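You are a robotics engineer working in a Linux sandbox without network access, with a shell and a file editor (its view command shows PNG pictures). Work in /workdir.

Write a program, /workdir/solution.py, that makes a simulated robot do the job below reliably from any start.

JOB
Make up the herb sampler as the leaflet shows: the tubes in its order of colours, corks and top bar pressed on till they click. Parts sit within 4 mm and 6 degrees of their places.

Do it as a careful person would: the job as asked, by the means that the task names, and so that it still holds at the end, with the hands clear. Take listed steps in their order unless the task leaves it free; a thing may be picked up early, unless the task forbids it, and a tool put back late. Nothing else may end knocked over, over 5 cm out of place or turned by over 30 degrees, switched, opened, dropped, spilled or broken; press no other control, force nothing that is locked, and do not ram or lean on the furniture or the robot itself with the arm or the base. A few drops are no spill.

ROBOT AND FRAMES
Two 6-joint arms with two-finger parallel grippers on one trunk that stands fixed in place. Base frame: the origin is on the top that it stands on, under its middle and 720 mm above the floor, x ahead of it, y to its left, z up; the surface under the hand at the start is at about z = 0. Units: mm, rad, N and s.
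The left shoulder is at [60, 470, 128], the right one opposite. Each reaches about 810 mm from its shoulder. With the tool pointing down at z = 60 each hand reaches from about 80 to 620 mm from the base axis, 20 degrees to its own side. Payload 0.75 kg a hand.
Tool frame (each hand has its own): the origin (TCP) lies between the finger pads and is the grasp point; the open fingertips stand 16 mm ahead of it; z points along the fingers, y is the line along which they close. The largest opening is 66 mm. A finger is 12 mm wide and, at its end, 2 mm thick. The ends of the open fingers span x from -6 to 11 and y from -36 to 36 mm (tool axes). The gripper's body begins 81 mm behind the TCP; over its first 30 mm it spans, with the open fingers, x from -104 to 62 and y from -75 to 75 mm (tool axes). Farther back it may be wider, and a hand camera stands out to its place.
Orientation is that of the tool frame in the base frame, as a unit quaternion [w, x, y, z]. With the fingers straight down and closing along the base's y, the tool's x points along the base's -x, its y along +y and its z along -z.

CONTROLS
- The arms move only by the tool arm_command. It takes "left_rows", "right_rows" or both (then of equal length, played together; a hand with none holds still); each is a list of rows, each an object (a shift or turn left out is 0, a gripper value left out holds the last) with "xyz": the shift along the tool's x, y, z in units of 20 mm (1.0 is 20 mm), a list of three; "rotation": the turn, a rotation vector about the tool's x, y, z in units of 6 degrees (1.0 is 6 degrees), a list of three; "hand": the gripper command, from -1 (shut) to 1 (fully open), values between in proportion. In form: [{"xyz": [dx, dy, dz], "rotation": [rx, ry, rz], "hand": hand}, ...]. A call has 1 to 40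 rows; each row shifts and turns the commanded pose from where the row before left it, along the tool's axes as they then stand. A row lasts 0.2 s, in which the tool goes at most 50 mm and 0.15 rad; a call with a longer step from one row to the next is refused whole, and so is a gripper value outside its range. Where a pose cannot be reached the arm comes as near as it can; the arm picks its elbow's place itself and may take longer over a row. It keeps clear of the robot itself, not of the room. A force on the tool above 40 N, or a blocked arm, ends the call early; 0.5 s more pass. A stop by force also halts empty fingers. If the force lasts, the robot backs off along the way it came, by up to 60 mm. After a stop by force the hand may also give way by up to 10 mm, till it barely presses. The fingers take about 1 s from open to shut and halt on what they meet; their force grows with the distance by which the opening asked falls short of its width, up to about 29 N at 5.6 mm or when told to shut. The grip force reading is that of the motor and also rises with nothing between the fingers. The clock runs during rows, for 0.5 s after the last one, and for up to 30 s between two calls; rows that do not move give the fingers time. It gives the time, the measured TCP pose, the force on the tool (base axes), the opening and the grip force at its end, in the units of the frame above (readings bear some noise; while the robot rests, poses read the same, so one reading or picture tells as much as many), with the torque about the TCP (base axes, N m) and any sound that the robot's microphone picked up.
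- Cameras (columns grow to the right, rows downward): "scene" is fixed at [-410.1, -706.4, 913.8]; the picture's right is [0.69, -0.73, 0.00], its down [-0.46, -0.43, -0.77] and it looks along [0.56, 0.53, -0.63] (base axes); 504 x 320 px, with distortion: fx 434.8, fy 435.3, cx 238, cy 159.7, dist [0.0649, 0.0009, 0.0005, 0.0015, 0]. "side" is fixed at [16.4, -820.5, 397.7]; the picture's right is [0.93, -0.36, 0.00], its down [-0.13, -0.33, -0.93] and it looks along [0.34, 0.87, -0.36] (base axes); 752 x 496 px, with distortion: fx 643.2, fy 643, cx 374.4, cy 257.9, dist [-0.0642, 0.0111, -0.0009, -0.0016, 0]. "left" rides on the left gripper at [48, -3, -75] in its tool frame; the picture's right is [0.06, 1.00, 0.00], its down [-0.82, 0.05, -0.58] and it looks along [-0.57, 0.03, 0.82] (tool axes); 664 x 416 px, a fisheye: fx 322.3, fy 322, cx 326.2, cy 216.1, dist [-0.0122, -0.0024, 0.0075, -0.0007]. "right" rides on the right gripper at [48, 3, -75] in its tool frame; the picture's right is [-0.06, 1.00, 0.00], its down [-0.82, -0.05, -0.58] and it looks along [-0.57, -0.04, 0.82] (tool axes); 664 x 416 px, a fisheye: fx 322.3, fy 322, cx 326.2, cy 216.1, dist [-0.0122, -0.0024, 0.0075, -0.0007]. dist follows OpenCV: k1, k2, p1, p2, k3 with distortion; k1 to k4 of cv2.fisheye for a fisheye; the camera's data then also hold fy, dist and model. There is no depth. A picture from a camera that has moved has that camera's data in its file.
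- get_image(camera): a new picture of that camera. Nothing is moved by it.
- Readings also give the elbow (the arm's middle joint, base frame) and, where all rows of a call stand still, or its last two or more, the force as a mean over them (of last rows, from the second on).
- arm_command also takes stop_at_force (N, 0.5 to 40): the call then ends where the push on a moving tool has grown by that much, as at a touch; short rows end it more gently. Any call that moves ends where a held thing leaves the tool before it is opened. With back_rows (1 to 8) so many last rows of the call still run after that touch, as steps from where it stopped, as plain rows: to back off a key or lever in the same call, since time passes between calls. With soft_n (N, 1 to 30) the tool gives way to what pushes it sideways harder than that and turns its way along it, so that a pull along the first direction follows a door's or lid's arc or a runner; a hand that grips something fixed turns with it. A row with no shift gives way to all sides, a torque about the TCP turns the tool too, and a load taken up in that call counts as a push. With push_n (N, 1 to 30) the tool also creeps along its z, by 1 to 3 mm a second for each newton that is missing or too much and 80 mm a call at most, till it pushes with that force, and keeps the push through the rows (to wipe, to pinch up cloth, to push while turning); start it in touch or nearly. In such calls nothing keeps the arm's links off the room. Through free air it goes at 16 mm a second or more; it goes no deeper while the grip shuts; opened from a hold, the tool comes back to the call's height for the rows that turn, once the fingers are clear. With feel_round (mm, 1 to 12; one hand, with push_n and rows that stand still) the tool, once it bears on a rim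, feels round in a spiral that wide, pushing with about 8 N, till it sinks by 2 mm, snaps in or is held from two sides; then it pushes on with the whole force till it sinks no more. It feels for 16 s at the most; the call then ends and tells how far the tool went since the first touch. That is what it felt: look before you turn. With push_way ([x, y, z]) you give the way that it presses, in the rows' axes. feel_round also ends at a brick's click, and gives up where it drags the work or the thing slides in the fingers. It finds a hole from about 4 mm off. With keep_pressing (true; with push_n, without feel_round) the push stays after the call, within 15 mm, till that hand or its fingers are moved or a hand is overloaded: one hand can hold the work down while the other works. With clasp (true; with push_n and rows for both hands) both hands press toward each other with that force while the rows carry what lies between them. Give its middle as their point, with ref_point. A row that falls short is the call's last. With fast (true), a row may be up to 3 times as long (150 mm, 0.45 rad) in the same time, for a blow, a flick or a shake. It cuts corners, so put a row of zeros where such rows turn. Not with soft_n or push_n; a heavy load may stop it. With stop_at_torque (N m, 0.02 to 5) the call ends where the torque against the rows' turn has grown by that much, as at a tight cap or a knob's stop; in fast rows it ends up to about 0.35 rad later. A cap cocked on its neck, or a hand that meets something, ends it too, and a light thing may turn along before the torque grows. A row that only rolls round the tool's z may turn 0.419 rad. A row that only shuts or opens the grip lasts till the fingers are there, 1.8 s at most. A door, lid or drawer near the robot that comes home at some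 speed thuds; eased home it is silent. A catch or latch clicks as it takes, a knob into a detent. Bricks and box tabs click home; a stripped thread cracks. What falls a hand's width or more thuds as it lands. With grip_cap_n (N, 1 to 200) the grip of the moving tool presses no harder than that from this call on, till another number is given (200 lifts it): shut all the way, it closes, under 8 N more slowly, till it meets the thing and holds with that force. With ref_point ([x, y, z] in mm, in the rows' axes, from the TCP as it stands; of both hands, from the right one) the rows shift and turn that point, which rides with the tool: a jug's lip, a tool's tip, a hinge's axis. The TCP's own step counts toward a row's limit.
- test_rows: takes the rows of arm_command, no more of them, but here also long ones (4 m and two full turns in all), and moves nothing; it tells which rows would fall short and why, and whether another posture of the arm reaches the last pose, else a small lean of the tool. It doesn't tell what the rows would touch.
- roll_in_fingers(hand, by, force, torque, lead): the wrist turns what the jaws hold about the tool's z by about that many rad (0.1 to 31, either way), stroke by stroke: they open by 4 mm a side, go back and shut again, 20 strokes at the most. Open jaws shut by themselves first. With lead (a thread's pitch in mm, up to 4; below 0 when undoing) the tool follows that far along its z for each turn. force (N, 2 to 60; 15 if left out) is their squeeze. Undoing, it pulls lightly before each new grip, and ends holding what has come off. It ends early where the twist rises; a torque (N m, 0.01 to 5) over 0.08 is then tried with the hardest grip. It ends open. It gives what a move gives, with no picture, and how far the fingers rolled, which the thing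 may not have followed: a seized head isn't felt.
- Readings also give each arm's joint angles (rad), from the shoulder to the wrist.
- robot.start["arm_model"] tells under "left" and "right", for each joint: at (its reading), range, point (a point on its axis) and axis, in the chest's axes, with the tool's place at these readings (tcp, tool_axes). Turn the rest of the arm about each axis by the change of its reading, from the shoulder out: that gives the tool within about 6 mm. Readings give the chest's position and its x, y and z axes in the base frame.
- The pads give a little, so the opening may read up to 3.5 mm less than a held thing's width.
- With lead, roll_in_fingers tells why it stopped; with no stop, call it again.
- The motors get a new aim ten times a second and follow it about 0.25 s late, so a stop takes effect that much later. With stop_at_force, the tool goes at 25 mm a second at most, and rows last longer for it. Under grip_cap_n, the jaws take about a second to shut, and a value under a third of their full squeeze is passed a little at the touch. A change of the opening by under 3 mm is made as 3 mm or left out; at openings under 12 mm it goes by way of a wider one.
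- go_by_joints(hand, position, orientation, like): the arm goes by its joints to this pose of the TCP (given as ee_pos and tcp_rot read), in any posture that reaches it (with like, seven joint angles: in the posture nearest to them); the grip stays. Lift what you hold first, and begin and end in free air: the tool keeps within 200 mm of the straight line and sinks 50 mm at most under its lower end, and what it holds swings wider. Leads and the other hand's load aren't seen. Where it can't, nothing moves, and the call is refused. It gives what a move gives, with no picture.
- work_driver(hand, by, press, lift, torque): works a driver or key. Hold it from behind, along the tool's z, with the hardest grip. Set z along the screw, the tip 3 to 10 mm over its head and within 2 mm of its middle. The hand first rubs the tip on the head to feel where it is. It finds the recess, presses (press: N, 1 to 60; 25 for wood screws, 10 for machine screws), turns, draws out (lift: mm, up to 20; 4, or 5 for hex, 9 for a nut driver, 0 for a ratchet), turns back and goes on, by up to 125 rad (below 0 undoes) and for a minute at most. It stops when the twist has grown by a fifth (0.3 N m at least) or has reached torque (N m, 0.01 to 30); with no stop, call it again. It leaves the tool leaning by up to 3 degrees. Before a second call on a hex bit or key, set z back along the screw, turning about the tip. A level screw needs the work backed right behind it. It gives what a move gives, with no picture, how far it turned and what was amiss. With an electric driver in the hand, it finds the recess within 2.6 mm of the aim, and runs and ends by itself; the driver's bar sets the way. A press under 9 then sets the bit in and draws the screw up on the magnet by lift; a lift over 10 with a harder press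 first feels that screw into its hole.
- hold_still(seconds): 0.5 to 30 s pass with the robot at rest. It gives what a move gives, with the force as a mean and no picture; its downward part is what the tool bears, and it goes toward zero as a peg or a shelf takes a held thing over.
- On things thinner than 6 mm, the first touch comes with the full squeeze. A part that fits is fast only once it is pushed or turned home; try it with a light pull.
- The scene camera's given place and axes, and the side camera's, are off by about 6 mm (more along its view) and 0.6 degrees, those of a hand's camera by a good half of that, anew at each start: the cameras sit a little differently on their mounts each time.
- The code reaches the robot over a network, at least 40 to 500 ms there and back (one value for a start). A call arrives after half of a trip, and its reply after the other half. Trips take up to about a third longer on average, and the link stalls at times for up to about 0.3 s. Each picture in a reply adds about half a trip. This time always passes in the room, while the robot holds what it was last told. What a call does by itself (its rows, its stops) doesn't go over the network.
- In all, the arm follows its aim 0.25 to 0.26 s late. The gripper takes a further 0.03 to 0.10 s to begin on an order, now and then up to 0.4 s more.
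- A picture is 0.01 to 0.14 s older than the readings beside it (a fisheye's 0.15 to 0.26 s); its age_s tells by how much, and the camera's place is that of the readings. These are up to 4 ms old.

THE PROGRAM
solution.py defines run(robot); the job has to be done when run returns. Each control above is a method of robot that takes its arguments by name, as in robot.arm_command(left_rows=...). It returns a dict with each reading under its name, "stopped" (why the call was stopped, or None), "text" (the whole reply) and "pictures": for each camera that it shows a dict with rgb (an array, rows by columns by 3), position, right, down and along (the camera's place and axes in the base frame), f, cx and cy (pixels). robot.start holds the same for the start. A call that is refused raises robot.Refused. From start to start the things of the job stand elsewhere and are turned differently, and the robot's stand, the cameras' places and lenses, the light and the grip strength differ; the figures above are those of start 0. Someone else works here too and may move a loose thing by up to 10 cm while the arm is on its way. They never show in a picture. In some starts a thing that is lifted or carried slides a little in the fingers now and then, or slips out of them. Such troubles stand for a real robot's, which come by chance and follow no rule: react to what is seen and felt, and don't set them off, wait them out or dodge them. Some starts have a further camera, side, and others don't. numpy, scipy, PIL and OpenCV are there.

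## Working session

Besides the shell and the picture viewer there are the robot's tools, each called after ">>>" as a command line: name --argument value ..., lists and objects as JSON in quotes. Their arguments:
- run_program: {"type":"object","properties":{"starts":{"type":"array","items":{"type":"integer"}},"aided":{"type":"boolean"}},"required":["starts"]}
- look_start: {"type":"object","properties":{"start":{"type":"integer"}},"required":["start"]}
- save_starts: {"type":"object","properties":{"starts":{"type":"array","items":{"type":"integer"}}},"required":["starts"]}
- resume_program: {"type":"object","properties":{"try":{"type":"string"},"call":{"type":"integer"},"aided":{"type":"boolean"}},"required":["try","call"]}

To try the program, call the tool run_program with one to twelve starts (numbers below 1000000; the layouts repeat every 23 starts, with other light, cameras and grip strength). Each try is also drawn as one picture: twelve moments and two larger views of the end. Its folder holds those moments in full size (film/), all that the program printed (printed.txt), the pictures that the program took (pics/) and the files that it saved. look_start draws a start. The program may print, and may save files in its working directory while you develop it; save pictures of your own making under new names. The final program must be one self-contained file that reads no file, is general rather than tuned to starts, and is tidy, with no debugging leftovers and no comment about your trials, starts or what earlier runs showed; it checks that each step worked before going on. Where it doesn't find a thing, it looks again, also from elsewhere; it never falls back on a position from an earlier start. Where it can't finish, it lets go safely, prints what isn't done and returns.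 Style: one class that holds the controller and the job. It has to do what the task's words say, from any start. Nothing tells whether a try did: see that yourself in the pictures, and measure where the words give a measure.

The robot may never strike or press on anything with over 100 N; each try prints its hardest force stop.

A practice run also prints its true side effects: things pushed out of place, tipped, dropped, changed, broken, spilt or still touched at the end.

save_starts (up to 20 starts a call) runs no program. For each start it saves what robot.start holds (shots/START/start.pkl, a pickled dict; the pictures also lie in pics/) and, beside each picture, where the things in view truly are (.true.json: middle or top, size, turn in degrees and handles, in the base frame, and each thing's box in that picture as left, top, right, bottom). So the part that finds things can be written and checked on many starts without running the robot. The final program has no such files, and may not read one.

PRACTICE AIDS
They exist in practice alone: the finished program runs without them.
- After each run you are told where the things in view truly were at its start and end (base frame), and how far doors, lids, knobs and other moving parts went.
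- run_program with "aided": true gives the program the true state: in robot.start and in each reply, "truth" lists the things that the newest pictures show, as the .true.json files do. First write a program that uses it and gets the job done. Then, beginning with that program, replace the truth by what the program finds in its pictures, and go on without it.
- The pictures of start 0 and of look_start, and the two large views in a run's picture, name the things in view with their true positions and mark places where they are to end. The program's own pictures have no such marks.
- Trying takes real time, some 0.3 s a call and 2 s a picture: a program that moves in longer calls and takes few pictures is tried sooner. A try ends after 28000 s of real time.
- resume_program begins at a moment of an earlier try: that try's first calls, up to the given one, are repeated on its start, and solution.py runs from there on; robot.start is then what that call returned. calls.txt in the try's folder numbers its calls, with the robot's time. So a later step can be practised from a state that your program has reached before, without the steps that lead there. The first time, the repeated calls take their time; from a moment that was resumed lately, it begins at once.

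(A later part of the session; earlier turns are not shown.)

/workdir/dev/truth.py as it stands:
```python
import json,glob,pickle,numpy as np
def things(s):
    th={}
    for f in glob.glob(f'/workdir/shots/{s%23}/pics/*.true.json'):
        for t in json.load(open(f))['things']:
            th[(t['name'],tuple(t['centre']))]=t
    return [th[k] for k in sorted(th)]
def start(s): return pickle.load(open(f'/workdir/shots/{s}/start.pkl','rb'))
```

```bash
cd /workdir/dev; cat src/a_head.py src/b_const.py src/c_geom.py
```

```text
"""Makes up the herb sampler: six tubes in the leaflet's order, six corks, the top bar.

The hand cameras do all the measuring. Outlines of the known parts are fitted to the edges in
their pictures, and every sighting of the stand also calibrates the arm that took it.
Lengths are in mm and angles in rad; a pose is a 4 x 4 matrix in the base frame.
"""
from types import SimpleNamespace

import cv2
import numpy as np
from scipy import ndimage
from scipy.spatial.transform import Rotation


# The kit. Each part has its origin in the middle of its underside and its z upward.
STAND_HALF, STAND_FOOT, STAND_TOP = (152.0, 40.0), 2.5, 40.0
HOLES, HOLE_RADIUS, HOLE_FLOOR = 42.0 * (np.arange(6) - 2.5), 12.6, 10.0
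POST_X, POST_RADIUS, POST_TOP = 138.0, 7.0, 134.0
PEG_RADIUS, PEG_TOP = 4.0, 146.0
TUBE_LENGTH, TUBE_BORE = 110.0, 10.7
SLEEVE, SLEEVE_RADIUS = (44.0, 84.0), 12.7
PLUG_LENGTH, PLUG_RADIUS, PLUG_END = 11.0, 10.1, 8.35
CORK_HEIGHT, CORK_RADIUS = 22.8, 13.45
CORK_TILTS = np.radians([0, 68, 92, 180])
BAR_HALF, BAR_HEIGHT = (152.0, 15.0), 16.0
TRAY_FLOOR = 6.0
LEAFLET_HALF, LEAFLET_SLOPE, LEAFLET_ROW = (165.0, 210.0), np.radians(54), 55.0

# The robot.
JOINTS = [0, 1, 3, 4, 5, 6]
STIFFNESS = np.array([43.0, 265.0, 227.0, 10.0, 37.0, 10.4]) * 1000
WRIST_REACH = 596.0
FULL_OPENING = 66.0
PAD = np.array([3.5, 0.0, 10.5])
FINGER_EDGES = (((12.6, 10.6, -4.2), (8.4, 2.4, 15.8), 14),
                ((8.4, 0.0, 15.8), (-1.2, 0.0, 15.8), 6),
                ((-1.2, 0.0, 15.8), (-16.0, 4.1, -24.2), 20))
FINGER_BORDER = np.array([(-40, 11, -72), (-16, 4.1, -24.2), (-1.2, 0, 15.8), (8.4, 0, 15.8),
                          (8.4, 2.4, 15.8), (15, 16, -17), (21, 20, -30), (22, 60, -32), (22, 200, -32)])
# Balls (x, y, z, radius) that fill a shut finger, and the rest of the hand.
FINGER_BALLS = np.array([(1, 1.5, 14, 2.2), (6.5, 1.5, 14, 2.2), (-1, 3.5, 6, 3.5), (8, 3.5, 6, 3.5),
                         (-3, 6.5, -5, 5), (9.5, 6.5, -5, 5), (-6, 10.5, -18, 7), (12.5, 10.5, -18, 7),
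                         (-8, 15, -33, 9.5), (17, 15, -33, 9.5), (-9, 17, -50, 10.5), (8, 17, -50, 10.5),
                         (26, 17, -50, 10.5), (-3, 17, -66, 10), (18, 17, -66, 10)])
HAND_BALLS = np.array([(x, y, -88, 15) for x in (-10, 17) for y in np.linspace(-62, 62, 9)]
                      + [(46, 0, -81, 16), (-45, 0, -112, 20), (-86, 6, -109, 20), (-86, -6, -109, 20),
                         (-75, 0, -135, 25), (0, 0, -135, 40), (0, 0, -190, 45)])
UP = np.array([0.0, 0.0, 1.0])


class Trouble(Exception):
    """A step did not work."""
# ---------------------------------------------------------------- poses

def unit(v):
    return v / (np.linalg.norm(v, axis=-1, keepdims=True) + 1e-12)


def turn(vector):
    return cv2.Rodrigues(np.array(vector, float))[0]


def make_pose(position=(0, 0, 0), rotation=np.eye(3)):
    pose = np.eye(4)
    pose[:3, :3], pose[:3, 3] = rotation, position
    return pose


def level_pose(x, y, z, yaw=0.0):
    return make_pose((x, y, z), turn(yaw * UP))


def inverse(pose):
    return make_pose(-pose[:3, :3].T @ pose[:3, 3], pose[:3, :3].T)


def apply(pose, points):
    return np.asarray(points, float) @ pose[:3, :3].T + pose[:3, 3]


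def nudge(pose, step):
    """The pose shifted by step[:3] and turned about its origin by step[3:], in outer axes."""
    return make_pose(pose[:3, 3] + step[:3], turn(step[3:]) @ pose[:3, :3])


def shifted(pose, shift):
    return make_pose(pose[:3, 3] + shift, pose[:3, :3])


def gap(to, start):
    """The step with which nudge takes one pose to another."""
    rotation = Rotation.from_matrix(to[:3, :3] @ start[:3, :3].T).as_rotvec()
    return np.r_[to[:3, 3] - start[:3, 3], rotation]


def heading(vector):
    return float(np.arctan2(vector[1], vector[0]))


def direction(angle):
    return np.array([np.cos(angle), np.sin(angle), 0.0])


def wrapped(angle):
    return (angle + np.pi) % (2 * np.pi) - np.pi


def tool_axes(facing, lean=0.0, roll=0.0):
    """Fingers down, the camera looking toward `facing`, the fingertips leant that way by `lean`."""
    flip = np.diag([-1.0, 1.0, -1.0])
    return turn(facing * UP) @ turn((roll, 0, 0)) @ turn((0, -lean, 0)) @ flip


def spread(*sigmas):
    return np.diag(np.square(np.array(sigmas, float)))


def lever(origin, point):
    """Turns a step about `origin` into the same step about `point`."""
    return np.block([[np.eye(3), np.cross(np.eye(3), point - origin).T], [np.zeros((3, 3)), np.eye(3)]])


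def play(pose, frame, *sigmas):
    """The covariance of a part's step when it has this much play in the axes of `frame`."""
    link = lever(frame[:3, 3], pose[:3, 3]) @ np.kron(np.eye(2), frame[:3, :3])
    return link @ spread(*sigmas) @ link.T


def distance_to(points, solids):
    """From each point to the nearest solid: (pose of its middle, half sizes, rounding of its sides)."""
    nearest = np.full(points.shape[:-1], np.inf)
    for pose, half, rounding in solids:
        over = abs(apply(inverse(pose), points)) - half
        side = (np.linalg.norm(np.maximum(over[..., :2], 0), axis=-1) - rounding
                + np.minimum(over[..., :2].max(-1), 0))
        outside = np.hypot(np.maximum(side, 0), np.maximum(over[..., 2], 0))
        nearest = np.minimum(nearest, outside + np.minimum(np.maximum(side, over[..., 2]), 0))
    return nearest


# ---------------------------------------------------------------- arm kinematics

def forward(arm, q):
    """The tool's pose at these joint angles, and its Jacobian."""
    rotation, offset, axes, points = np.eye(3), np.zeros(3), [], []
    for axis, point, angle in zip(arm.axes, arm.points, q - arm.at):
        axes.append(rotation @ axis)
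        points.append(rotation @ point + offset)
        rotation = rotation @ turn(axis * angle)
        offset = points[-1] - rotation @ point
    pose = make_pose(offset, rotation) @ arm.tool
    return pose, np.c_[np.cross(axes, pose[:3, 3] - points), axes].T


def stretch(arm, pose):
    """How far the wrist is from the shoulder."""
    return np.linalg.norm(apply(pose, arm.wrist) - arm.points[1])


def solve_joints(arm, pose, q):
    """The joint angles next to q that give this pose, or None."""
    q = np.array(q, float)
    for _ in range(40):
        here, jacobian = forward(arm, q)
        step = np.linalg.lstsq(jacobian, gap(pose, here), rcond=None)[0]
        q += step / max(1.0, abs(step).max() / 0.3)
        if abs(step).max() < 2e-3:
            return q
    return None


def friction_band(arm, pose):
    """Middle and half width of the lead that each joint's aim needs before the joint slides."""
    radius = np.linalg.norm(apply(pose, 0.7 * arm.wrist)[:2] - arm.points[1][:2])
    middle = np.array([0.0, -0.048 * radius, -5.5, 0.0, 1.0, 0.0])
    half = np.array([3.0, 7.0 + 0.019 * radius, 6.5, 2.5, 4.0, 3.0])
    return middle / 1000, half / 1000


# ---------------------------------------------------------------- pictures

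def project(lens, points):
    """Pixels of points in a fisheye camera's frame."""
    radius = np.hypot(points[..., 0], points[..., 1]) + 1e-9
    angle = np.arctan2(radius, points[..., 2])
    scale = angle * np.polyval(lens.bend, angle * angle) / radius
    return lens.centre + lens.focal * points[..., :2] * scale[..., None]


def pixels_of(view, points):
    return project(view.lens, apply(inverse(view.pose), points))


def rays_of(view, pixels):
    """Unit directions, in the base frame, in which these pixels look."""
    flat = (np.atleast_2d(pixels) - view.lens.centre) / view.lens.focal
    angle = bent = np.linalg.norm(flat, axis=1)
    for _ in range(6):
        angle = bent / np.polyval(view.lens.bend, angle * angle)
    return np.c_[np.sin(angle)[:, None] * unit(flat), np.cos(angle)] @ view.pose[:3, :3].T


def on_level(view, pixels, z):
    rays, eye = rays_of(view, pixels), view.pose[:3, 3]
    return eye + rays * ((z - eye[2]) / np.minimum(rays[:, 2], -1e-3))[:, None]


def sample(image, pixels):
    grid = pixels.reshape(len(pixels), -1, 2).astype(np.float32)
    values = cv2.remap(image, grid, None, cv2.INTER_LINEAR)
    return values.reshape(pixels.shape[:-1] + image.shape[2:])


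def top_view(view, z, corner, size, cell):
    """Grid points on the level z and the pixels that show them."""
    x, y = np.meshgrid(*(c + np.arange(0, s, cell) for c, s in zip(corner, size)), indexing="ij")
    points = np.dstack([x, y, np.full_like(x, z, dtype=float)])
    return points, pixels_of(view, points)


def behind(points, eye, rods):
    """Which points are hidden from the eye by one of the rods (end, end, radius)."""
    hidden, sight = np.zeros(len(points), bool), points - eye
    for start, end, radius in rods:
        axis, offset = end - start, start - eye
        along = np.full(len(points), 0.5)
        for _ in range(4):
            part = ((offset + along[:, None] * axis) * sight).sum(1) / (sight * sight).sum(1)
            nearest = np.clip(part, 0, 1)[:, None] * sight - offset
            along = np.clip(nearest @ axis / (axis @ axis), 0, 1)
        hidden |= np.linalg.norm(nearest - along[:, None] * axis, axis=1) < radius
    return hidden


# ---------------------------------------------------------------- outlines
# An outline is an array of rows (point, tangent) in the frame of its part, as seen from `eye`.

def line(start, end, count):
    start, end = np.array(start, float), np.array(end, float)
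    steps = (np.arange(count)[:, None] + 0.5) / count
    return np.c_[start + steps * (end - start), np.tile(unit(end - start), (count, 1))]


def ring(centre, radius, count):
    angles = 2 * np.pi * np.arange(count) / count
    cos, sin, zero = np.cos(angles), np.sin(angles), np.zeros(count)
    return np.c_[centre + radius * np.c_[cos, sin, zero], -sin, cos, zero]


def arc(middle, z, radius, span, count):
    """Part of a level ring about the z axis, `span` to either side of the heading `middle`."""
    angles = middle + np.linspace(-span, span, count)
    cos, sin, zero = np.cos(angles), np.sin(angles), np.zeros(count)
    return np.c_[radius * cos, radius * sin, zero + z, -sin, cos, zero]


def flanks(eye, x, low, high, count):
    """The two sides of an upright cone at (x, 0); low and high are each (z, radius)."""
    to_eye = eye[:2] - (x, 0)
    radius = low[1] + (high[1] - low[1]) * (eye[2] - low[0]) / (high[0] - low[0])
    if np.linalg.norm(to_eye) < 1.15 * abs(radius):
        return np.zeros((0, 6))
    half = np.arccos(radius / np.linalg.norm(to_eye))
    sides = [direction(heading(to_eye) + sign * half) for sign in (1, -1)]
    return np.vstack([line((x, 0, low[0]) + low[1] * side, (x, 0, high[0]) + high[1] * side, count)
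                      for side in sides])


def box_outline(eye, half, bottom, top, spacing):
    corners = np.array([(1, -1), (1, 1), (-1, 1), (-1, -1), (1, -1)]) * half
    edges = []
    for start, end in zip(corners, corners[1:]):
        count = max(4, int(np.linalg.norm(end - start) / spacing))
        edges.append(line((*start, top), (*end, top), count))
        middle = (start + end) / 2
        if unit(middle) @ unit(eye - (*middle, top))[:2] > 0.3:
            edges.append(line((*start, bottom), (*end, bottom), count // 2))
    return np.vstack(edges)


def stand_outline(eye):
    parts = [box_outline(eye, STAND_HALF, STAND_FOOT, STAND_TOP, 7)]
    parts += [ring((x, 0, STAND_TOP), HOLE_RADIUS, 20) for x in HOLES]
    for x in (-POST_X, POST_X):
        parts.append(flanks(eye, x, (STAND_TOP + 6, POST_RADIUS), (POST_TOP - 4, POST_RADIUS), 12))
        parts.append(flanks(eye, x, (POST_TOP + 4, PEG_RADIUS), (PEG_TOP - 2, PEG_RADIUS), 3))
    return np.vstack(parts)


def tube_outline(eye):
    near, (low, high) = heading(eye), SLEEVE
    return np.vstack([flanks(eye, 0, (low + 2, SLEEVE_RADIUS), (high - 2, SLEEVE_RADIUS), 14),
                      arc(near, low, SLEEVE_RADIUS, 1.2, 16), arc(near, high, SLEEVE_RADIUS, 1.2, 16),
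                      arc(near, TUBE_LENGTH, TUBE_BORE, 0.9, 12)])


def cork_outline(eye):
    outline = np.vstack([
        ring((0, 0, 0), PLUG_END, 24), flanks(eye, 0, (2.5, PLUG_RADIUS), (10, PLUG_RADIUS), 5),
        ring((0, 0, PLUG_LENGTH), CORK_RADIUS, 36), ring((0, 0, CORK_HEIGHT), CORK_RADIUS, 36),
        flanks(eye, 0, (PLUG_LENGTH + 1, CORK_RADIUS), (CORK_HEIGHT - 1, CORK_RADIUS), 5)])
    sight = outline[:, None, :3] + unit(eye - outline[:, :3])[:, None] * np.arange(1, 26)[:, None]
    radius = np.interp(sight[..., 2], [0, 2, PLUG_LENGTH, PLUG_LENGTH + 0.01, CORK_HEIGHT],
                       [PLUG_END, PLUG_RADIUS, PLUG_RADIUS, CORK_RADIUS, CORK_RADIUS], 0, 0)
    return outline[(np.hypot(sight[..., 0], sight[..., 1]) > radius - 0.3).all(1)]


def bar_outline(eye):
    ends = [line((x, -13, BAR_HEIGHT), (x, 13, BAR_HEIGHT), 6) for x in (-BAR_HALF[0], BAR_HALF[0])]
    holes = [ring((x, 0, BAR_HEIGHT), PEG_RADIUS, 12) for x in (-POST_X, POST_X)]
    return np.vstack([box_outline(eye, BAR_HALF, 0.5, BAR_HEIGHT, 6), *ends, *holes])


def finger_outline(opening):
    edges = []
    for side in (1, -1):
        for *ends, count in FINGER_EDGES:
            start, end = ((np.array(ends) + (0, opening / 2, 0)) * (1, side, 1))[::side]
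            edges.append(line(start + 0.1 * (end - start), end - 0.1 * (end - start), count))
    return np.vstack(edges)


def in_picture(view, pose, outline):
    """The outline's points in the camera's frame, their pixels and the normals there."""
    to_camera = inverse(view.pose) @ pose
    points = apply(to_camera, outline[:, :3])
    pixels = project(view.lens, points)
    along = unit(project(view.lens, points + 0.1 * outline[:, 3:] @ to_camera[:3, :3].T) - pixels)
    return points, pixels, along[:, ::-1] * (1, -1)


def find_edges(view, pixels, normals, width):
    """Along each normal, the offset of the most likely edge and whether there is one."""
    offsets = np.arange(-width - 1, width + 1.01, 0.5)
    spots = pixels[:, None] + offsets[:, None] * normals[:, None]
    along = (normals[:, ::-1] * (1, -1))[:, None]
    profile = sum(sample(view.smooth, spots + k * along) for k in (-1, 0, 1)) / 3
    slope = np.linalg.norm(profile[:, 2:] - profile[:, :-2], axis=2)
    before, at, after = slope[:, :-2], slope[:, 1:-1], slope[:, 2:]
    offsets = offsets[2:-2]
    peaks = (at >= before) & (at >= after) & (at > view.grain)
    merit = np.sqrt(at) * peaks * np.exp(-0.5 * (offsets / (0.9 * width)) ** 2)
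    best = np.arange(len(pixels)), merit.argmax(1)
    curve = np.minimum(before[best] - 2 * at[best] + after[best], -1e-9)
    return offsets[best[1]] + 0.25 * (before[best] - after[best]) / curve, merit[best] > 0


def fit(view, shape, guess, prior, widths, rods=(), start=None, noise=1.0):
    """Fits a part's outline to a picture. The prior is the covariance of the step from `guess`."""
    pose, stiffness = guess if start is None else start, np.linalg.inv(prior)
    eye, axes = view.pose[:3, 3], view.pose[:3, :3]
    result = SimpleNamespace(pose=guess, doubt=prior, hits=0, share=0.0)
    for width in widths:
        outline = shape(apply(inverse(pose), eye))
        _, pixels, normals = in_picture(view, pose, outline)
        seen = sample(view.clear, pixels) > 0.9
        seen &= ~behind(apply(pose, outline[:, :3]), eye, rods)
        if seen.sum() < 8:
            return result
        outline, pixels, normals = outline[seen], pixels[seen], normals[seen]
        offsets, found = find_edges(view, pixels, normals, width)
        edges = pixels + offsets[:, None] * normals
        for _ in range(3):
            points, pixels, _ = in_picture(view, pose, outline)
            misses = ((edges - pixels) * normals).sum(1)
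            moved = project(view.lens, points + 0.01 * axes[:, None]) - pixels
            slopes = (moved * normals).sum(2).T / 0.01
            slopes = np.c_[slopes, np.cross(outline[:, :3] @ pose[:3, :3].T, slopes)]
            weights = found / (1 + (misses / max(0.5, width / 4)) ** 2) / noise ** 2
            doubt = np.linalg.inv(slopes.T * weights @ slopes + stiffness)
            pose = nudge(pose, doubt @ (slopes.T * weights @ misses - stiffness @ gap(pose, guess)))
    hits = int((found & (abs(misses) < 0.9)).sum())
    return SimpleNamespace(pose=pose, doubt=doubt, hits=hits, share=hits / len(found))


def best_placing(evidence, patches, yaws, cell):
    """Where on a top view a pattern of patches (x, y, half sizes, weight) collects most evidence."""
    reach = int(max(np.hypot(abs(x) + a, abs(y) + b) for x, y, a, b, _ in patches) / cell) + 1
    grid = cell * np.mgrid[-reach:reach + 1, -reach:reach + 1]
    best = (-np.inf,)
    for yaw in yaws:
        u, v = np.tensordot(turn(-yaw * UP)[:2, :2], grid, 1)
        pattern = np.zeros(u.shape, np.float32)
        for x, y, a, b, weight in patches:
            pattern[(abs(u - x) <= a) & (abs(v - y) <= b)] = weight
        score = cv2.filter2D(evidence, -1, pattern, borderType=cv2.BORDER_CONSTANT)
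        index = np.unravel_index(score.argmax(), score.shape)
        best = max(best, (score[index] / abs(pattern).sum(), index, yaw))
    return best




def peaks(score, size, least, most):
    """Indices of the highest local maxima."""
    found = np.argwhere((score == ndimage.maximum_filter(score, size)) & (score > least))
    return sorted(map(tuple, found), key=lambda index: -score[index])[:most]


def hue_gap(one, other):
    return abs(wrapped(heading(one) - heading(other)))


# ---------------------------------------------------------------- the loose parts
# `width` is what the gripper reads on a part, `grip` the height at which it is held.

TUBE = SimpleNamespace(
    name="tube", outline=tube_outline, half=np.array([0, 0, TUBE_LENGTH / 2]), rounding=SLEEVE_RADIUS,
    width=24.0, grip=95.0, balls=np.array([(0, 0, z, SLEEVE_RADIUS) for z in range(10, 101, 15)]))
CORK = SimpleNamespace(
    name="cork", outline=cork_outline, half=np.array([0, 0, CORK_HEIGHT / 2]), rounding=CORK_RADIUS,
    width=26.0, grip=17.0, balls=np.array([(0, 0, 13.0, 14.0)]))
BAR = SimpleNamespace(
    name="top bar", outline=bar_outline, half=np.array([*BAR_HALF, BAR_HEIGHT / 2]), rounding=0.0,
    width=29.0, grip=9.0, balls=np.array([(x, y, 8, 8) for x in range(-144, 145, 12) for y in (-7, 7)]))


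def middle_of(kind, pose):
    return apply(pose, kind.half * UP)


def tilt_of(pose):
    return float(np.arccos(np.clip(pose[2, 2], -1, 1)))


def lowest(kind, pose):
    """The height of the lowest point of a tube or cork."""
    rims = ((0, PLUG_END), (PLUG_LENGTH, CORK_RADIUS)) if kind is CORK else ((0, kind.rounding),)
    return min(apply(pose, z * UP)[2] - radius * np.sin(tilt_of(pose))
               for z, radius in (*rims, (2 * kind.half[2], kind.rounding)))


def resting(kind, spot, level, tilt=0.0, toward=0.0):
    """The pose of a part whose middle is over `spot` and whose top is tilted toward a heading."""
    pose = make_pose(rotation=turn(toward * UP) @ turn((0, tilt, 0)))
    return shifted(pose, np.r_[spot[:2] - middle_of(kind, pose)[:2], level - lowest(kind, pose)])
```

```bash
cd /workdir/dev; cat src/d_ctrl.py
```

```text
class HerbSampler:
    """The controller of both arms, what they have seen, and the job."""

    def __init__(self, robot):
        self.robot = robot
        self.reading = robot.start
        self.left, self.right = self.make_arm("left", 1, 0), self.make_arm("right", -1, 12)
        # Per arm six joint offsets and six of the camera's mount; then the stand's x, y and yaw.
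        self.state = np.zeros(27)
        self.state[[2, 14, 26]] = 0.014, 0.014, np.pi / 2
        per_arm = [0.012, 0.008, 0.01, 0.025, 0.025, 0.05, 3, 3, 5, 0.005, 0.005, 0.005]
        self.doubt = spread(*per_arm, *per_arm, 100, 100, 1)
        self.random = np.random.default_rng(0)
        self.slots = [None] * 6

    # ------------------------------------------------------------ moving

    def make_arm(self, name, side, first):
        start = self.robot.start
        model, chest = start["arm_model"][name], np.array(start["chest position"], float)
        axes = Rotation.from_matrix(np.transpose(model["tool_axes"])).as_matrix()
        arm = SimpleNamespace(
            name=name, side=side, offsets=slice(first, first + 6),
            mounting=slice(first + 6, first + 12), at=np.array(model["at"])[JOINTS],
            limits=np.array(model["range"])[JOINTS].T, axes=unit(np.array(model["axis"])[JOINTS]),
            points=np.array(model["point"])[JOINTS] + chest,
            tool=make_pose(chest + model["tcp"], axes), aim=None, trim=np.zeros((2, 6)),
            mounts=[], grey=None, load=None)
        arm.wrist = apply(inverse(arm.tool), arm.points[4])
        return arm

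    def read_pose(self, arm):
        w, *xyz = self.reading[arm.name + "_tcp_rot"]
        return make_pose(self.reading[arm.name + "_ee_pos"], Rotation.from_quat([*xyz, w]).as_matrix())

    def opening(self, arm):
        return self.reading[arm.name + "_opening"]

    def joints(self, arm):
        """The true joint angles: those of the read pose plus the calibrated offsets."""
        coarse = np.array(self.reading[arm.name + "_joint angles"])[JOINTS]
        fine = solve_joints(arm, self.read_pose(arm), coarse)
        return (coarse if fine is None else fine) + self.state[arm.offsets]

    def pose(self, arm):
        return forward(arm, self.joints(arm))[0]

    def follow(self, arm, poses, q):
        """Joint angles along a chain of poses, or None where the arm cannot follow it."""
        chain = []
        for pose in poses:
            q = solve_joints(arm, pose, q) if stretch(arm, pose) < WRIST_REACH + 4 else None
            if q is None or (q < arm.limits[0] + 0.08).any() or (q > arm.limits[1] - 0.08).any():
                return None
            chain.append(q)
        return chain

    def legs(self, arm, start, goals):
        """(pose, step) for each straight leg; a turn about the vertical goes the wrist's way."""
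        legs = []
        for goal in goals:
            turns = [wrapped(heading(pose[:3, 1]) - np.pi / 2
                             - heading(pose[:3, 3] - arm.points[1])) for pose in (start, goal)]
            swing = heading(goal[:3, 3] - arm.points[1]) - heading(start[:3, 3] - arm.points[1])
            yaw = turns[1] - turns[0] + wrapped(swing)
            rest = gap(make_pose(goal[:3, 3], turn(-yaw * UP) @ goal[:3, :3]), start)
            legs.append((start, rest, yaw))
            start = goal
        return legs

    def trace(self, arm, start, goals, speed, ease=True):
        """One pose for each row of a move through the goals, at `speed` mm a row at the most."""
        legs = self.legs(arm, start, goals)
        lengths = [max(np.linalg.norm(step[:3]) / speed,
                       (np.linalg.norm(step[3:]) + abs(yaw)) / min(0.125, speed / 120), 1e-3)
                   for _, step, yaw in legs]
        marks = np.r_[0, np.cumsum(lengths)]
        count = int(np.ceil(marks[-1] + (2.2 if ease else 0)))
        rows = np.arange(count)
        paces = np.minimum(1, np.minimum((rows + 1) / 2, 0.15 * 2.4 ** (count - 1.0 - rows)))
        paces = paces if ease else np.ones(count)
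        poses = []
        for mark in np.cumsum(paces) / paces.sum() * marks[-1]:
            index = min(np.searchsorted(marks, mark), len(legs)) - 1
            (origin, step, yaw), part = legs[index], (mark - marks[index]) / lengths[index]
            poses.append(nudge(nudge(origin, part * step), np.r_[0, 0, 0, 0, 0, part * yaw]))
        return poses

    def anchor(self, arm):
        """Makes the arm's aim known again, by ordering it to where it is."""
        here = self.read_pose(arm)
        middle, _ = friction_band(arm, here)
        aim = forward(arm, self.joints(arm) - self.state[arm.offsets] + middle)[0]
        *xyz, w = Rotation.from_matrix(aim[:3, :3]).as_quat()
        self.reading = self.robot.go_by_joints(
            hand=arm.name, position=aim[:3, 3].tolist(), orientation=[float(v) for v in (w, *xyz)],
            like=self.reading[arm.name + "_joint angles"])
        arm.aim = aim

    def send(self, arm, aims, opening=None, **options):
        """Plays a chain of aims as rows; returns why it was stopped, if it was."""
        rows = []
        for aim in aims:
            step = gap(aim, arm.aim)
            parts = int(max(np.linalg.norm(step[:3]) / 49, np.linalg.norm(step[3:]) / 0.149)) + 1
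            for _ in range(parts):
                local = step.reshape(2, 3) @ arm.aim[:3, :3] / parts
                rows.append({"xyz": (local[0] / 20).tolist(),
                             "rotation": (np.degrees(local[1]) / 6).tolist()})
                arm.aim = nudge(arm.aim, step / parts)
        if opening is not None:
            rows[0]["hand"] = 2 * opening / FULL_OPENING - 1
        for first in range(0, len(rows), 40):
            self.reading = self.robot.arm_command(
                **{arm.name + "_rows": rows[first:first + 40]}, **options)
            if self.reading["stopped"]:
                return self.reading["stopped"]
        return None

    def move(self, arm, *goals, speed=36.0, opening=None, free=True):
        """Goes through the goals in straight lines, each joint's aim led across its friction band."""
        first = self.joints(arm)
        poses = self.trace(arm, self.pose(arm), goals, speed)
        chain = self.follow(arm, poses, first)
        if chain is None:
            raise Trouble(f"the {arm.name} arm does not reach {goals[-1][:3, 3].round()}")
        aims, way, turning_point = [], np.zeros(6), first
        for pose, q in zip(poses, chain):
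            way = np.where(abs(q - turning_point) > 6e-4, np.sign(q - turning_point), way)
            turning_point = np.where(way * (q - turning_point) > 0, q, turning_point)
            middle, half = friction_band(arm, pose)
            lead = way * half + np.where(way > 0, arm.trim[1], np.where(way < 0, arm.trim[0], 0))
            aims.append(forward(arm, q - self.state[arm.offsets] + middle + lead)[0])
        rest = forward(arm, q - self.state[arm.offsets] + middle + arm.trim.mean(0))[0]
        stopped = self.send(arm, aims + [aims[-1], rest], opening)
        if stopped:
            raise Trouble(f"the {arm.name} arm was stopped: {stopped}")
        if free:
            miss = np.clip(q - self.joints(arm), -0.006, 0.006)
            arm.trim = np.clip(arm.trim + 0.3 * miss * [way < 0, way > 0], -0.012, 0.012)

    def move_exactly(self, arm, goal, speed=12.0, within=0.7):
        for _ in range(4):
            miss = gap(goal, self.pose(arm))
            if np.hypot(*miss[:2]) < within and abs(miss[2]) < 2 * within and abs(miss[3:]).max() < 0.012:
                return
            self.move(arm, goal, speed=speed)

    def set_opening(self, arm, opening, **options):
        self.send(arm, [arm.aim], opening, **options)
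```

```bash
cd /workdir/dev; cat src/e_see.py src/z_end.py; cat build.sh debug.py off.py
```

```text
    # ------------------------------------------------------------ seeing

    def mount(self, arm):
        given = arm.mounts[0]
        given = nudge(given, np.mean([gap(other, given) for other in arm.mounts], axis=0))
        step = self.state[arm.mounting].reshape(2, 3) @ given[:3, :3].T
        return nudge(given, step.ravel())

    def look(self, arm):
        """A picture from the arm's camera, taken at rest."""
        for _ in range(3):
            picture = self.robot.get_image(camera=arm.name)["pictures"][arm.name]
            axes = Rotation.from_matrix(np.c_[picture["right"], picture["down"], picture["along"]])
            mount = inverse(self.read_pose(arm)) @ make_pose(picture["position"], axes.as_matrix())
            drift = gap(mount, arm.mounts[-1]) if arm.mounts else np.zeros(6)
            if np.linalg.norm(drift[:3]) < 1.5 and np.linalg.norm(drift[3:]) < 0.009:
                break
            self.reading = self.robot.hold_still(seconds=0.5)
        arm.mounts = arm.mounts[:5] + [mount]
        return self.make_view(arm, picture)

    def make_view(self, arm, picture):
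        lens = SimpleNamespace(centre=np.array([picture["cx"], picture["cy"]]),
                               focal=np.array([picture["f"], picture["fy"]]),
                               bend=np.r_[picture["dist"][3::-1], 1.0])
        rgb = np.asarray(picture["rgb"], np.float32)
        view = SimpleNamespace(arm=arm, lens=lens, q=self.joints(arm) - self.state[arm.offsets],
                               opening=self.opening(arm), rgb=rgb)
        view.smooth = cv2.GaussianBlur(np.sqrt(rgb / 255), (0, 0), 0.7)
        view.grain = max(0.008, 3.0 * float(np.median(abs(np.diff(view.smooth, axis=1)))))
        self.place(view)
        self.mask_fingers(view)
        self.balance(view)
        return view

    def balance(self, view):
        """Adds hue, saturation and lightness, measured against the grey of the table."""
        arm, soft = view.arm, cv2.GaussianBlur(view.rgb, (0, 0), 1.0) + 6
        spots = np.log(soft[::3, ::3][view.clear[::3, ::3] > 0])
        spots = spots[spots.sum(1) > np.percentile(spots.sum(1), 30)]
        casts, grey = spots - spots.mean(1, keepdims=True), np.full(3, 5.0) if arm.grey is None else arm.grey
        for radius in (0.25, 0.16, 0.08, 0.05) if arm.grey is None else (0.07, 0.05):
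            near = spots[np.linalg.norm(casts - (grey - grey.mean()), axis=1) < radius]
            grey = np.median(near, axis=0) if len(near) > 200 else grey
        arm.grey = grey if arm.grey is None else arm.grey
        red, green, blue = (soft / np.exp(grey)).astype(np.float32).transpose(2, 0, 1)
        view.light = np.maximum(np.maximum(red, green), blue)
        view.colour = np.dstack([red - (green + blue) / 2, 0.866 * (green - blue)]) / view.light[..., None]
        view.hue = np.degrees(np.arctan2(view.colour[..., 1], view.colour[..., 0]))
        view.saturation = np.linalg.norm(view.colour, axis=2)

    def place(self, view):
        """Sets where the picture was taken from, by the present calibration."""
        view.tool, view.jacobian = forward(view.arm, view.q + self.state[view.arm.offsets])
        view.pose = view.tool @ self.mount(view.arm)

    def mask_fingers(self, view):
        height, width = view.rgb.shape[:2]
        rows, columns = np.mgrid[:height, :width]
        clear = np.hypot(columns - view.lens.centre[0], rows - view.lens.centre[1]) < 1.02 * view.lens.focal[0]
        clear = clear.astype(np.float32)
        for side in (1, -1):
            corners = (FINGER_BORDER + (0, view.opening / 2, 0)) * (1, side, 1)
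            points = np.vstack([line(a, b, 8)[:, :3] for a, b in zip(corners, corners[1:])])
            pixels = pixels_of(view, apply(view.tool, points))
            pixels = np.vstack([pixels, (pixels[-1, 0], 2 * height), (pixels[0, 0], 2 * height)])
            cv2.fillPoly(clear, [pixels.round().astype(np.int32)], 0)
        clear[[0, -1]] = clear[:, [0, -1]] = 0
        view.clear = cv2.erode(clear, np.ones((7, 7), np.uint8))

    def learn(self, view, guess, found, link, extra):
        """Updates the calibration from a fit whose step from `guess` is link @ state + noise."""
        prior = link @ self.doubt @ link.T + extra
        gain = self.doubt @ link.T @ np.linalg.inv(prior)
        self.state = self.state + gain @ gap(found.pose, guess)
        self.place(view)
        return self.doubt - gain @ (prior - found.doubt) @ gain.T

    def link(self, view, guess, rides=False):
        """How a thing at `guess` would seem to move for an error in each calibrated value."""
        link = np.zeros((6, len(self.state)))
        link[:, view.arm.mounting] = -lever(view.pose[:3, 3], guess[:3, 3]) @ np.kron(np.eye(2), view.pose[:3, :3])
        if not rides:
            link[:, view.arm.offsets] = -lever(view.tool[:3, 3], guess[:3, 3]) @ view.jacobian
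        return link

    def calibrate_mount(self, view):
        """Finds how the camera sits on the hand, from the outline of the fingers."""
        outline = finger_outline(view.opening)
        points, _, normals = in_picture(view, view.tool, outline)
        shifts = np.mgrid[-9:10:1.5, -9:10:1.5, -16:17:2].reshape(3, -1).T
        pixels, grey = project(view.lens, points - shifts[:, None]), view.smooth.sum(2)
        contrast = sample(grey, pixels - 3 * normals) - sample(grey, pixels + 3 * normals)
        shift = shifts[np.clip(contrast, -0.4, 0.4).sum(1).argmax()]
        whole = SimpleNamespace(**{**vars(view), "clear": np.ones_like(view.clear)})
        link, extra = self.link(view, view.tool, rides=True), spread(0.3, 0.1, 0.3, 0.002, 0.002, 0.002)
        found = fit(whole, lambda eye: outline, view.tool, link @ self.doubt @ link.T + extra,
                    (4, 3, 2), start=shifted(view.tool, -view.pose[:3, :3] @ shift), noise=0.7)
        if found.share > 0.7:
            self.doubt = self.learn(view, view.tool, found, link, extra)
            self.mask_fingers(view)
        return found.share > 0.7

    def stand(self):
        """The stand's pose; its x points to the robot's left."""
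        return level_pose(*self.state[24:26], 0, self.state[26])

    def rods(self, arm):
        """Tubes that may hide parts of the stand from this arm's camera."""
        rods = [(*apply(self.stand(), [(x, 0, STAND_TOP + 8), (x, 0, 122)]), 14.5)
                for x, tube in zip(HOLES, self.slots) if tube]
        if arm.load:
            rods.append((*apply(self.pose(arm) @ arm.load.pose, arm.load.ends), arm.load.radius))
        return rods

    def track_stand(self, view, tries=1):
        """Fits the stand near where it is believed to be and learns from it; its pose, or None."""
        extra = spread(0.5, 0.5, 0.7, 0.0025, 0.0025, 0.002)
        self.doubt[24:, 24:] += spread(0.3, 0.3, 0.001)
        for final in (False, True):
            guess = self.stand()
            link = self.link(view, guess)
            link[[0, 1, 5], 24:] = np.eye(3)
            prior, rods = link @ self.doubt @ link.T + extra, self.rods(view.arm)
            found = fit(view, stand_outline, guess, prior, (4, 3, 2), rods, noise=1.5)
            for attempt in range(0 if final else tries):
                if found.share > 0.8:
                    break
                step = self.random.multivariate_normal(np.zeros(6), spread(6, 6, 5, 0.03, 0.03, 0.02))
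                other = fit(view, stand_outline, guess, prior, (14, 10, 7, 4, 3, 2), rods,
                            nudge(guess, step * (attempt > 0)), noise=1.5)
                found = other if other.hits > found.hits else found
            if found.share < 0.62 or found.hits < 40:
                return None
            if not final and np.linalg.norm(gap(found.pose, guess) * [1, 1, 1, 150, 150, 150]) > 4:
                self.learn(view, guess, found, link, extra)
                continue
            relative = inverse(view.pose) @ found.pose
            self.doubt = self.learn(view, guess, found, link, extra)
            return view.pose @ relative

    def teak(self, view):
        """+1 where the picture shows the colour of teak, -1 where it does not, 0 where hidden."""
        teak = (view.red > 0.2) & (view.yellow > 0.15) & (view.yellow < 0.75) & (view.light > -0.95)
        return (2 * teak.astype(np.float32) - 1) * view.clear

    def find_stand(self, view):
        """Searches the whole picture for the stand; its pose, or None."""
        points, pixels = top_view(view, STAND_TOP, (100, -360), (480, 780), 4)
        (length, width), rim = STAND_HALF, 14
        patches = [(0, 0, length + rim, width + rim, -0.7), (0, 0, length, width, 1), (0, 0, 120, 10, 0)]
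        score, index, yaw = best_placing(sample(self.teak(view), pixels), patches,
                                         np.radians(np.arange(0, 180, 3)), 4)
        if score < 0.25:
            return None
        before = self.state.copy(), self.doubt.copy()
        yaw = self.state[26] + wrapped(2 * (yaw - self.state[26])) / 2
        if np.linalg.norm((np.r_[points[index][:2], yaw] - self.state[24:]) * (1, 1, 150)) > 45:
            self.state[24:] = *points[index][:2], yaw
            self.doubt[24:], self.doubt[:, 24:] = 0, 0
            self.doubt[24:, 24:] = spread(40, 40, 0.2)
        found = self.track_stand(view, tries=25)
        if found is None:
            self.state, self.doubt = before
            self.place(view)
        return found


def run(robot):
    HerbSampler(robot).run()
#!/bin/bash
# build.sh [experiment.py]: sol.py = the clean program; solution.py = sol.py + debug + experiment
cd /workdir/dev; cat src/*.py > sol.py
if [ -n "$1" ]; then cat sol.py debug.py $1 > ../solution.py; else cp sol.py ../solution.py; fi
python3 -m py_compile ../solution.py


# ================================================================ development harness
import pickle, os, sys, time, traceback, copy


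def plain(reply):
    out = {k: v for k, v in reply.items() if k not in ("pictures",)}
    out["pictures"] = {c: {k: v for k, v in p.items() if k != "rgb"} for c, p in reply.get("pictures", {}).items()}
    return out


class Spy:
    """Passes calls on to the robot and keeps them for offline replay."""

    def __init__(self, robot):
        self.robot, self.start, self.Refused = robot, robot.start, robot.Refused
        self.calls, self.truth, self.now = [], {}, 0.0
        self.file = open("log.txt", "w", buffering=1)

    def say(self, *words):
        print("[%d %.0fs]" % (len(self.calls), self.now), *words, file=self.file)

    def __getattr__(self, name):
        def call(**kwargs):
            try:
                reply = getattr(self.robot, name)(**kwargs)
            except self.robot.Refused as error:
                self.calls.append((name, kwargs, str(error)))
                self.say("REFUSED", name, error)
                raise
            self.calls.append((name, kwargs, plain(reply)))
            self.now = reply.get("time_s", self.now)
            if reply.get("stopped"):
                self.say("STOPPED", name, reply["stopped"])
            return reply
        return call


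class Dev(HerbSampler):
    def __init__(self, robot):
        super().__init__(Spy(robot))
        self.say, self.views, self.tag = self.robot.say, [], ""
        self.truth0 = robot.start.get("truth")

    def look(self, arm, *args, **kwargs):
        view = super().look(arm, *args, **kwargs)
        view.number = len(self.robot.calls)
        self.views.append(dict(number=view.number, arm=arm.name, tag=self.tag, reading=plain(self.reading),
                               state=self.state.copy(), doubt=self.doubt.copy(), mounts=list(arm.mounts),
                               grey=arm.grey, slots=copy.deepcopy(self.slots), load=copy.deepcopy(arm.load)))
        return view

    def save(self):
        pickle.dump(dict(start=plain(self.robot.start), calls=self.robot.calls, views=self.views,
                         state=self.state, doubt=self.doubt), open("log.pkl", "wb"))

    def true(self, word):
        return [t for t in self.truth0 if word in t["name"]]


def guarded(job, work):
    try:
        work()
    except Exception:
        job.say(traceback.format_exc())
        print(traceback.format_exc()[-500:])
    finally:
        job.save()
"""offline access to the pictures of a run"""
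import pickle,glob,os,json,copy
from sol import *
from mont import mont
import truth
class Fake:
    class Refused(Exception): pass
class Run:
        s.path=path if os.path.isdir(path) else '/workdir/runs/'+path
        s.L=pickle.load(open(s.path+'/log.pkl','rb'));s.seed=int(s.path.rstrip('/').split('start')[-1])
        files=sorted((f for f in glob.glob(s.path+'/pics/*.png') if not os.path.basename(f).startswith('000_')),key=lambda f:int(os.path.basename(f).split('_')[0]))
        gi=[i for i,c in enumerate(s.L['calls']) if c[0]=='get_image']
        s.files=dict(zip(gi,files[len(files)-len(gi):]));s.views=s.L['views']
        r=Fake();r.start=s.L['start'];s.H=HerbSampler(r)
    def view(s,k,final=False):
        e=s.views[k];H=s.H;arm=getattr(H,e['arm']);i=e['number']-1
        H.reading=e['reading'];src=s.L if final else e
        H.state=src['state'].copy();H.doubt=src['doubt'].copy();arm.mounts=list(e['mounts']);arm.grey=e['grey'];H.slots=copy.deepcopy(e['slots']);arm.load=copy.deepcopy(e['load'])
        pic=dict(s.L['calls'][i][2]['pictures'][e['arm']]);pic['rgb']=cv2.imread(s.files[i])[...,::-1]
        v=H.make_view(arm,pic);v.tag=e['tag'];v.truth=s.L['calls'][i][2].get('truth');v.number=e['number'];v.file=s.files[i];return v
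    def find(s,word): return [k for k,e in enumerate(s.views) if word in e['tag']]
    def at(s,number): return [k for k,e in enumerate(s.views) if e['number']==number][0]
def image(v,scale=1):
    im=np.ascontiguousarray(v.rgb[...,::-1].astype(np.uint8))
    return cv2.resize(im,None,fx=scale,fy=scale,interpolation=cv2.INTER_CUBIC) if scale!=1 else im
def dots(im,px,scale=1,col=(255,0,255),r=1):
    for p in np.atleast_2d(px):
        if np.isfinite(p).all() and abs(p).max()<5000: cv2.circle(im,tuple((((p+.5)*scale-.5)*16).round().astype(int).tolist()),int(r*16),col,-1,cv2.LINE_AA,4)
def outline(im,v,pose,shape,scale=1,col=(255,0,255),r=1):
    o=shape(apply(inverse(pose),v.pose[:3,3]));dots(im,pixels_of(v,apply(pose,o[:,:3])),scale,col,r)
def crop(im,c,half,scale=1):
    c=(np.array(c)*scale).astype(int);h=(np.array(half)*scale*np.ones(2)).astype(int)
    p=cv2.copyMakeBorder(im,4000//4,4000//4,4000//4,4000//4,cv2.BORDER_CONSTANT);c=np.clip(c,-1000+h,np.array(im.shape[1::-1])+1000-h)+1000
    return p[c[1]-h[1]:c[1]+h[1],c[0]-h[0]:c[0]+h[0]].copy()
def label(im,text): cv2.putText(im,text,(3,13),0,.42,(0,0,0),3);cv2.putText(im,text,(3,13),0,.42,(0,255,255),1);return im
def start_view(s,name):
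    r=Fake();r.start=truth.start(s);H=HerbSampler(r);arm=getattr(H,name);r.get_image=lambda camera:r.start;r.hold_still=lambda seconds:r.start
    return H,H.look(arm)
def true_in(s,name): return json.load(open(f'/workdir/shots/{s}/pics/000_{name}.true.json'))['things']
```

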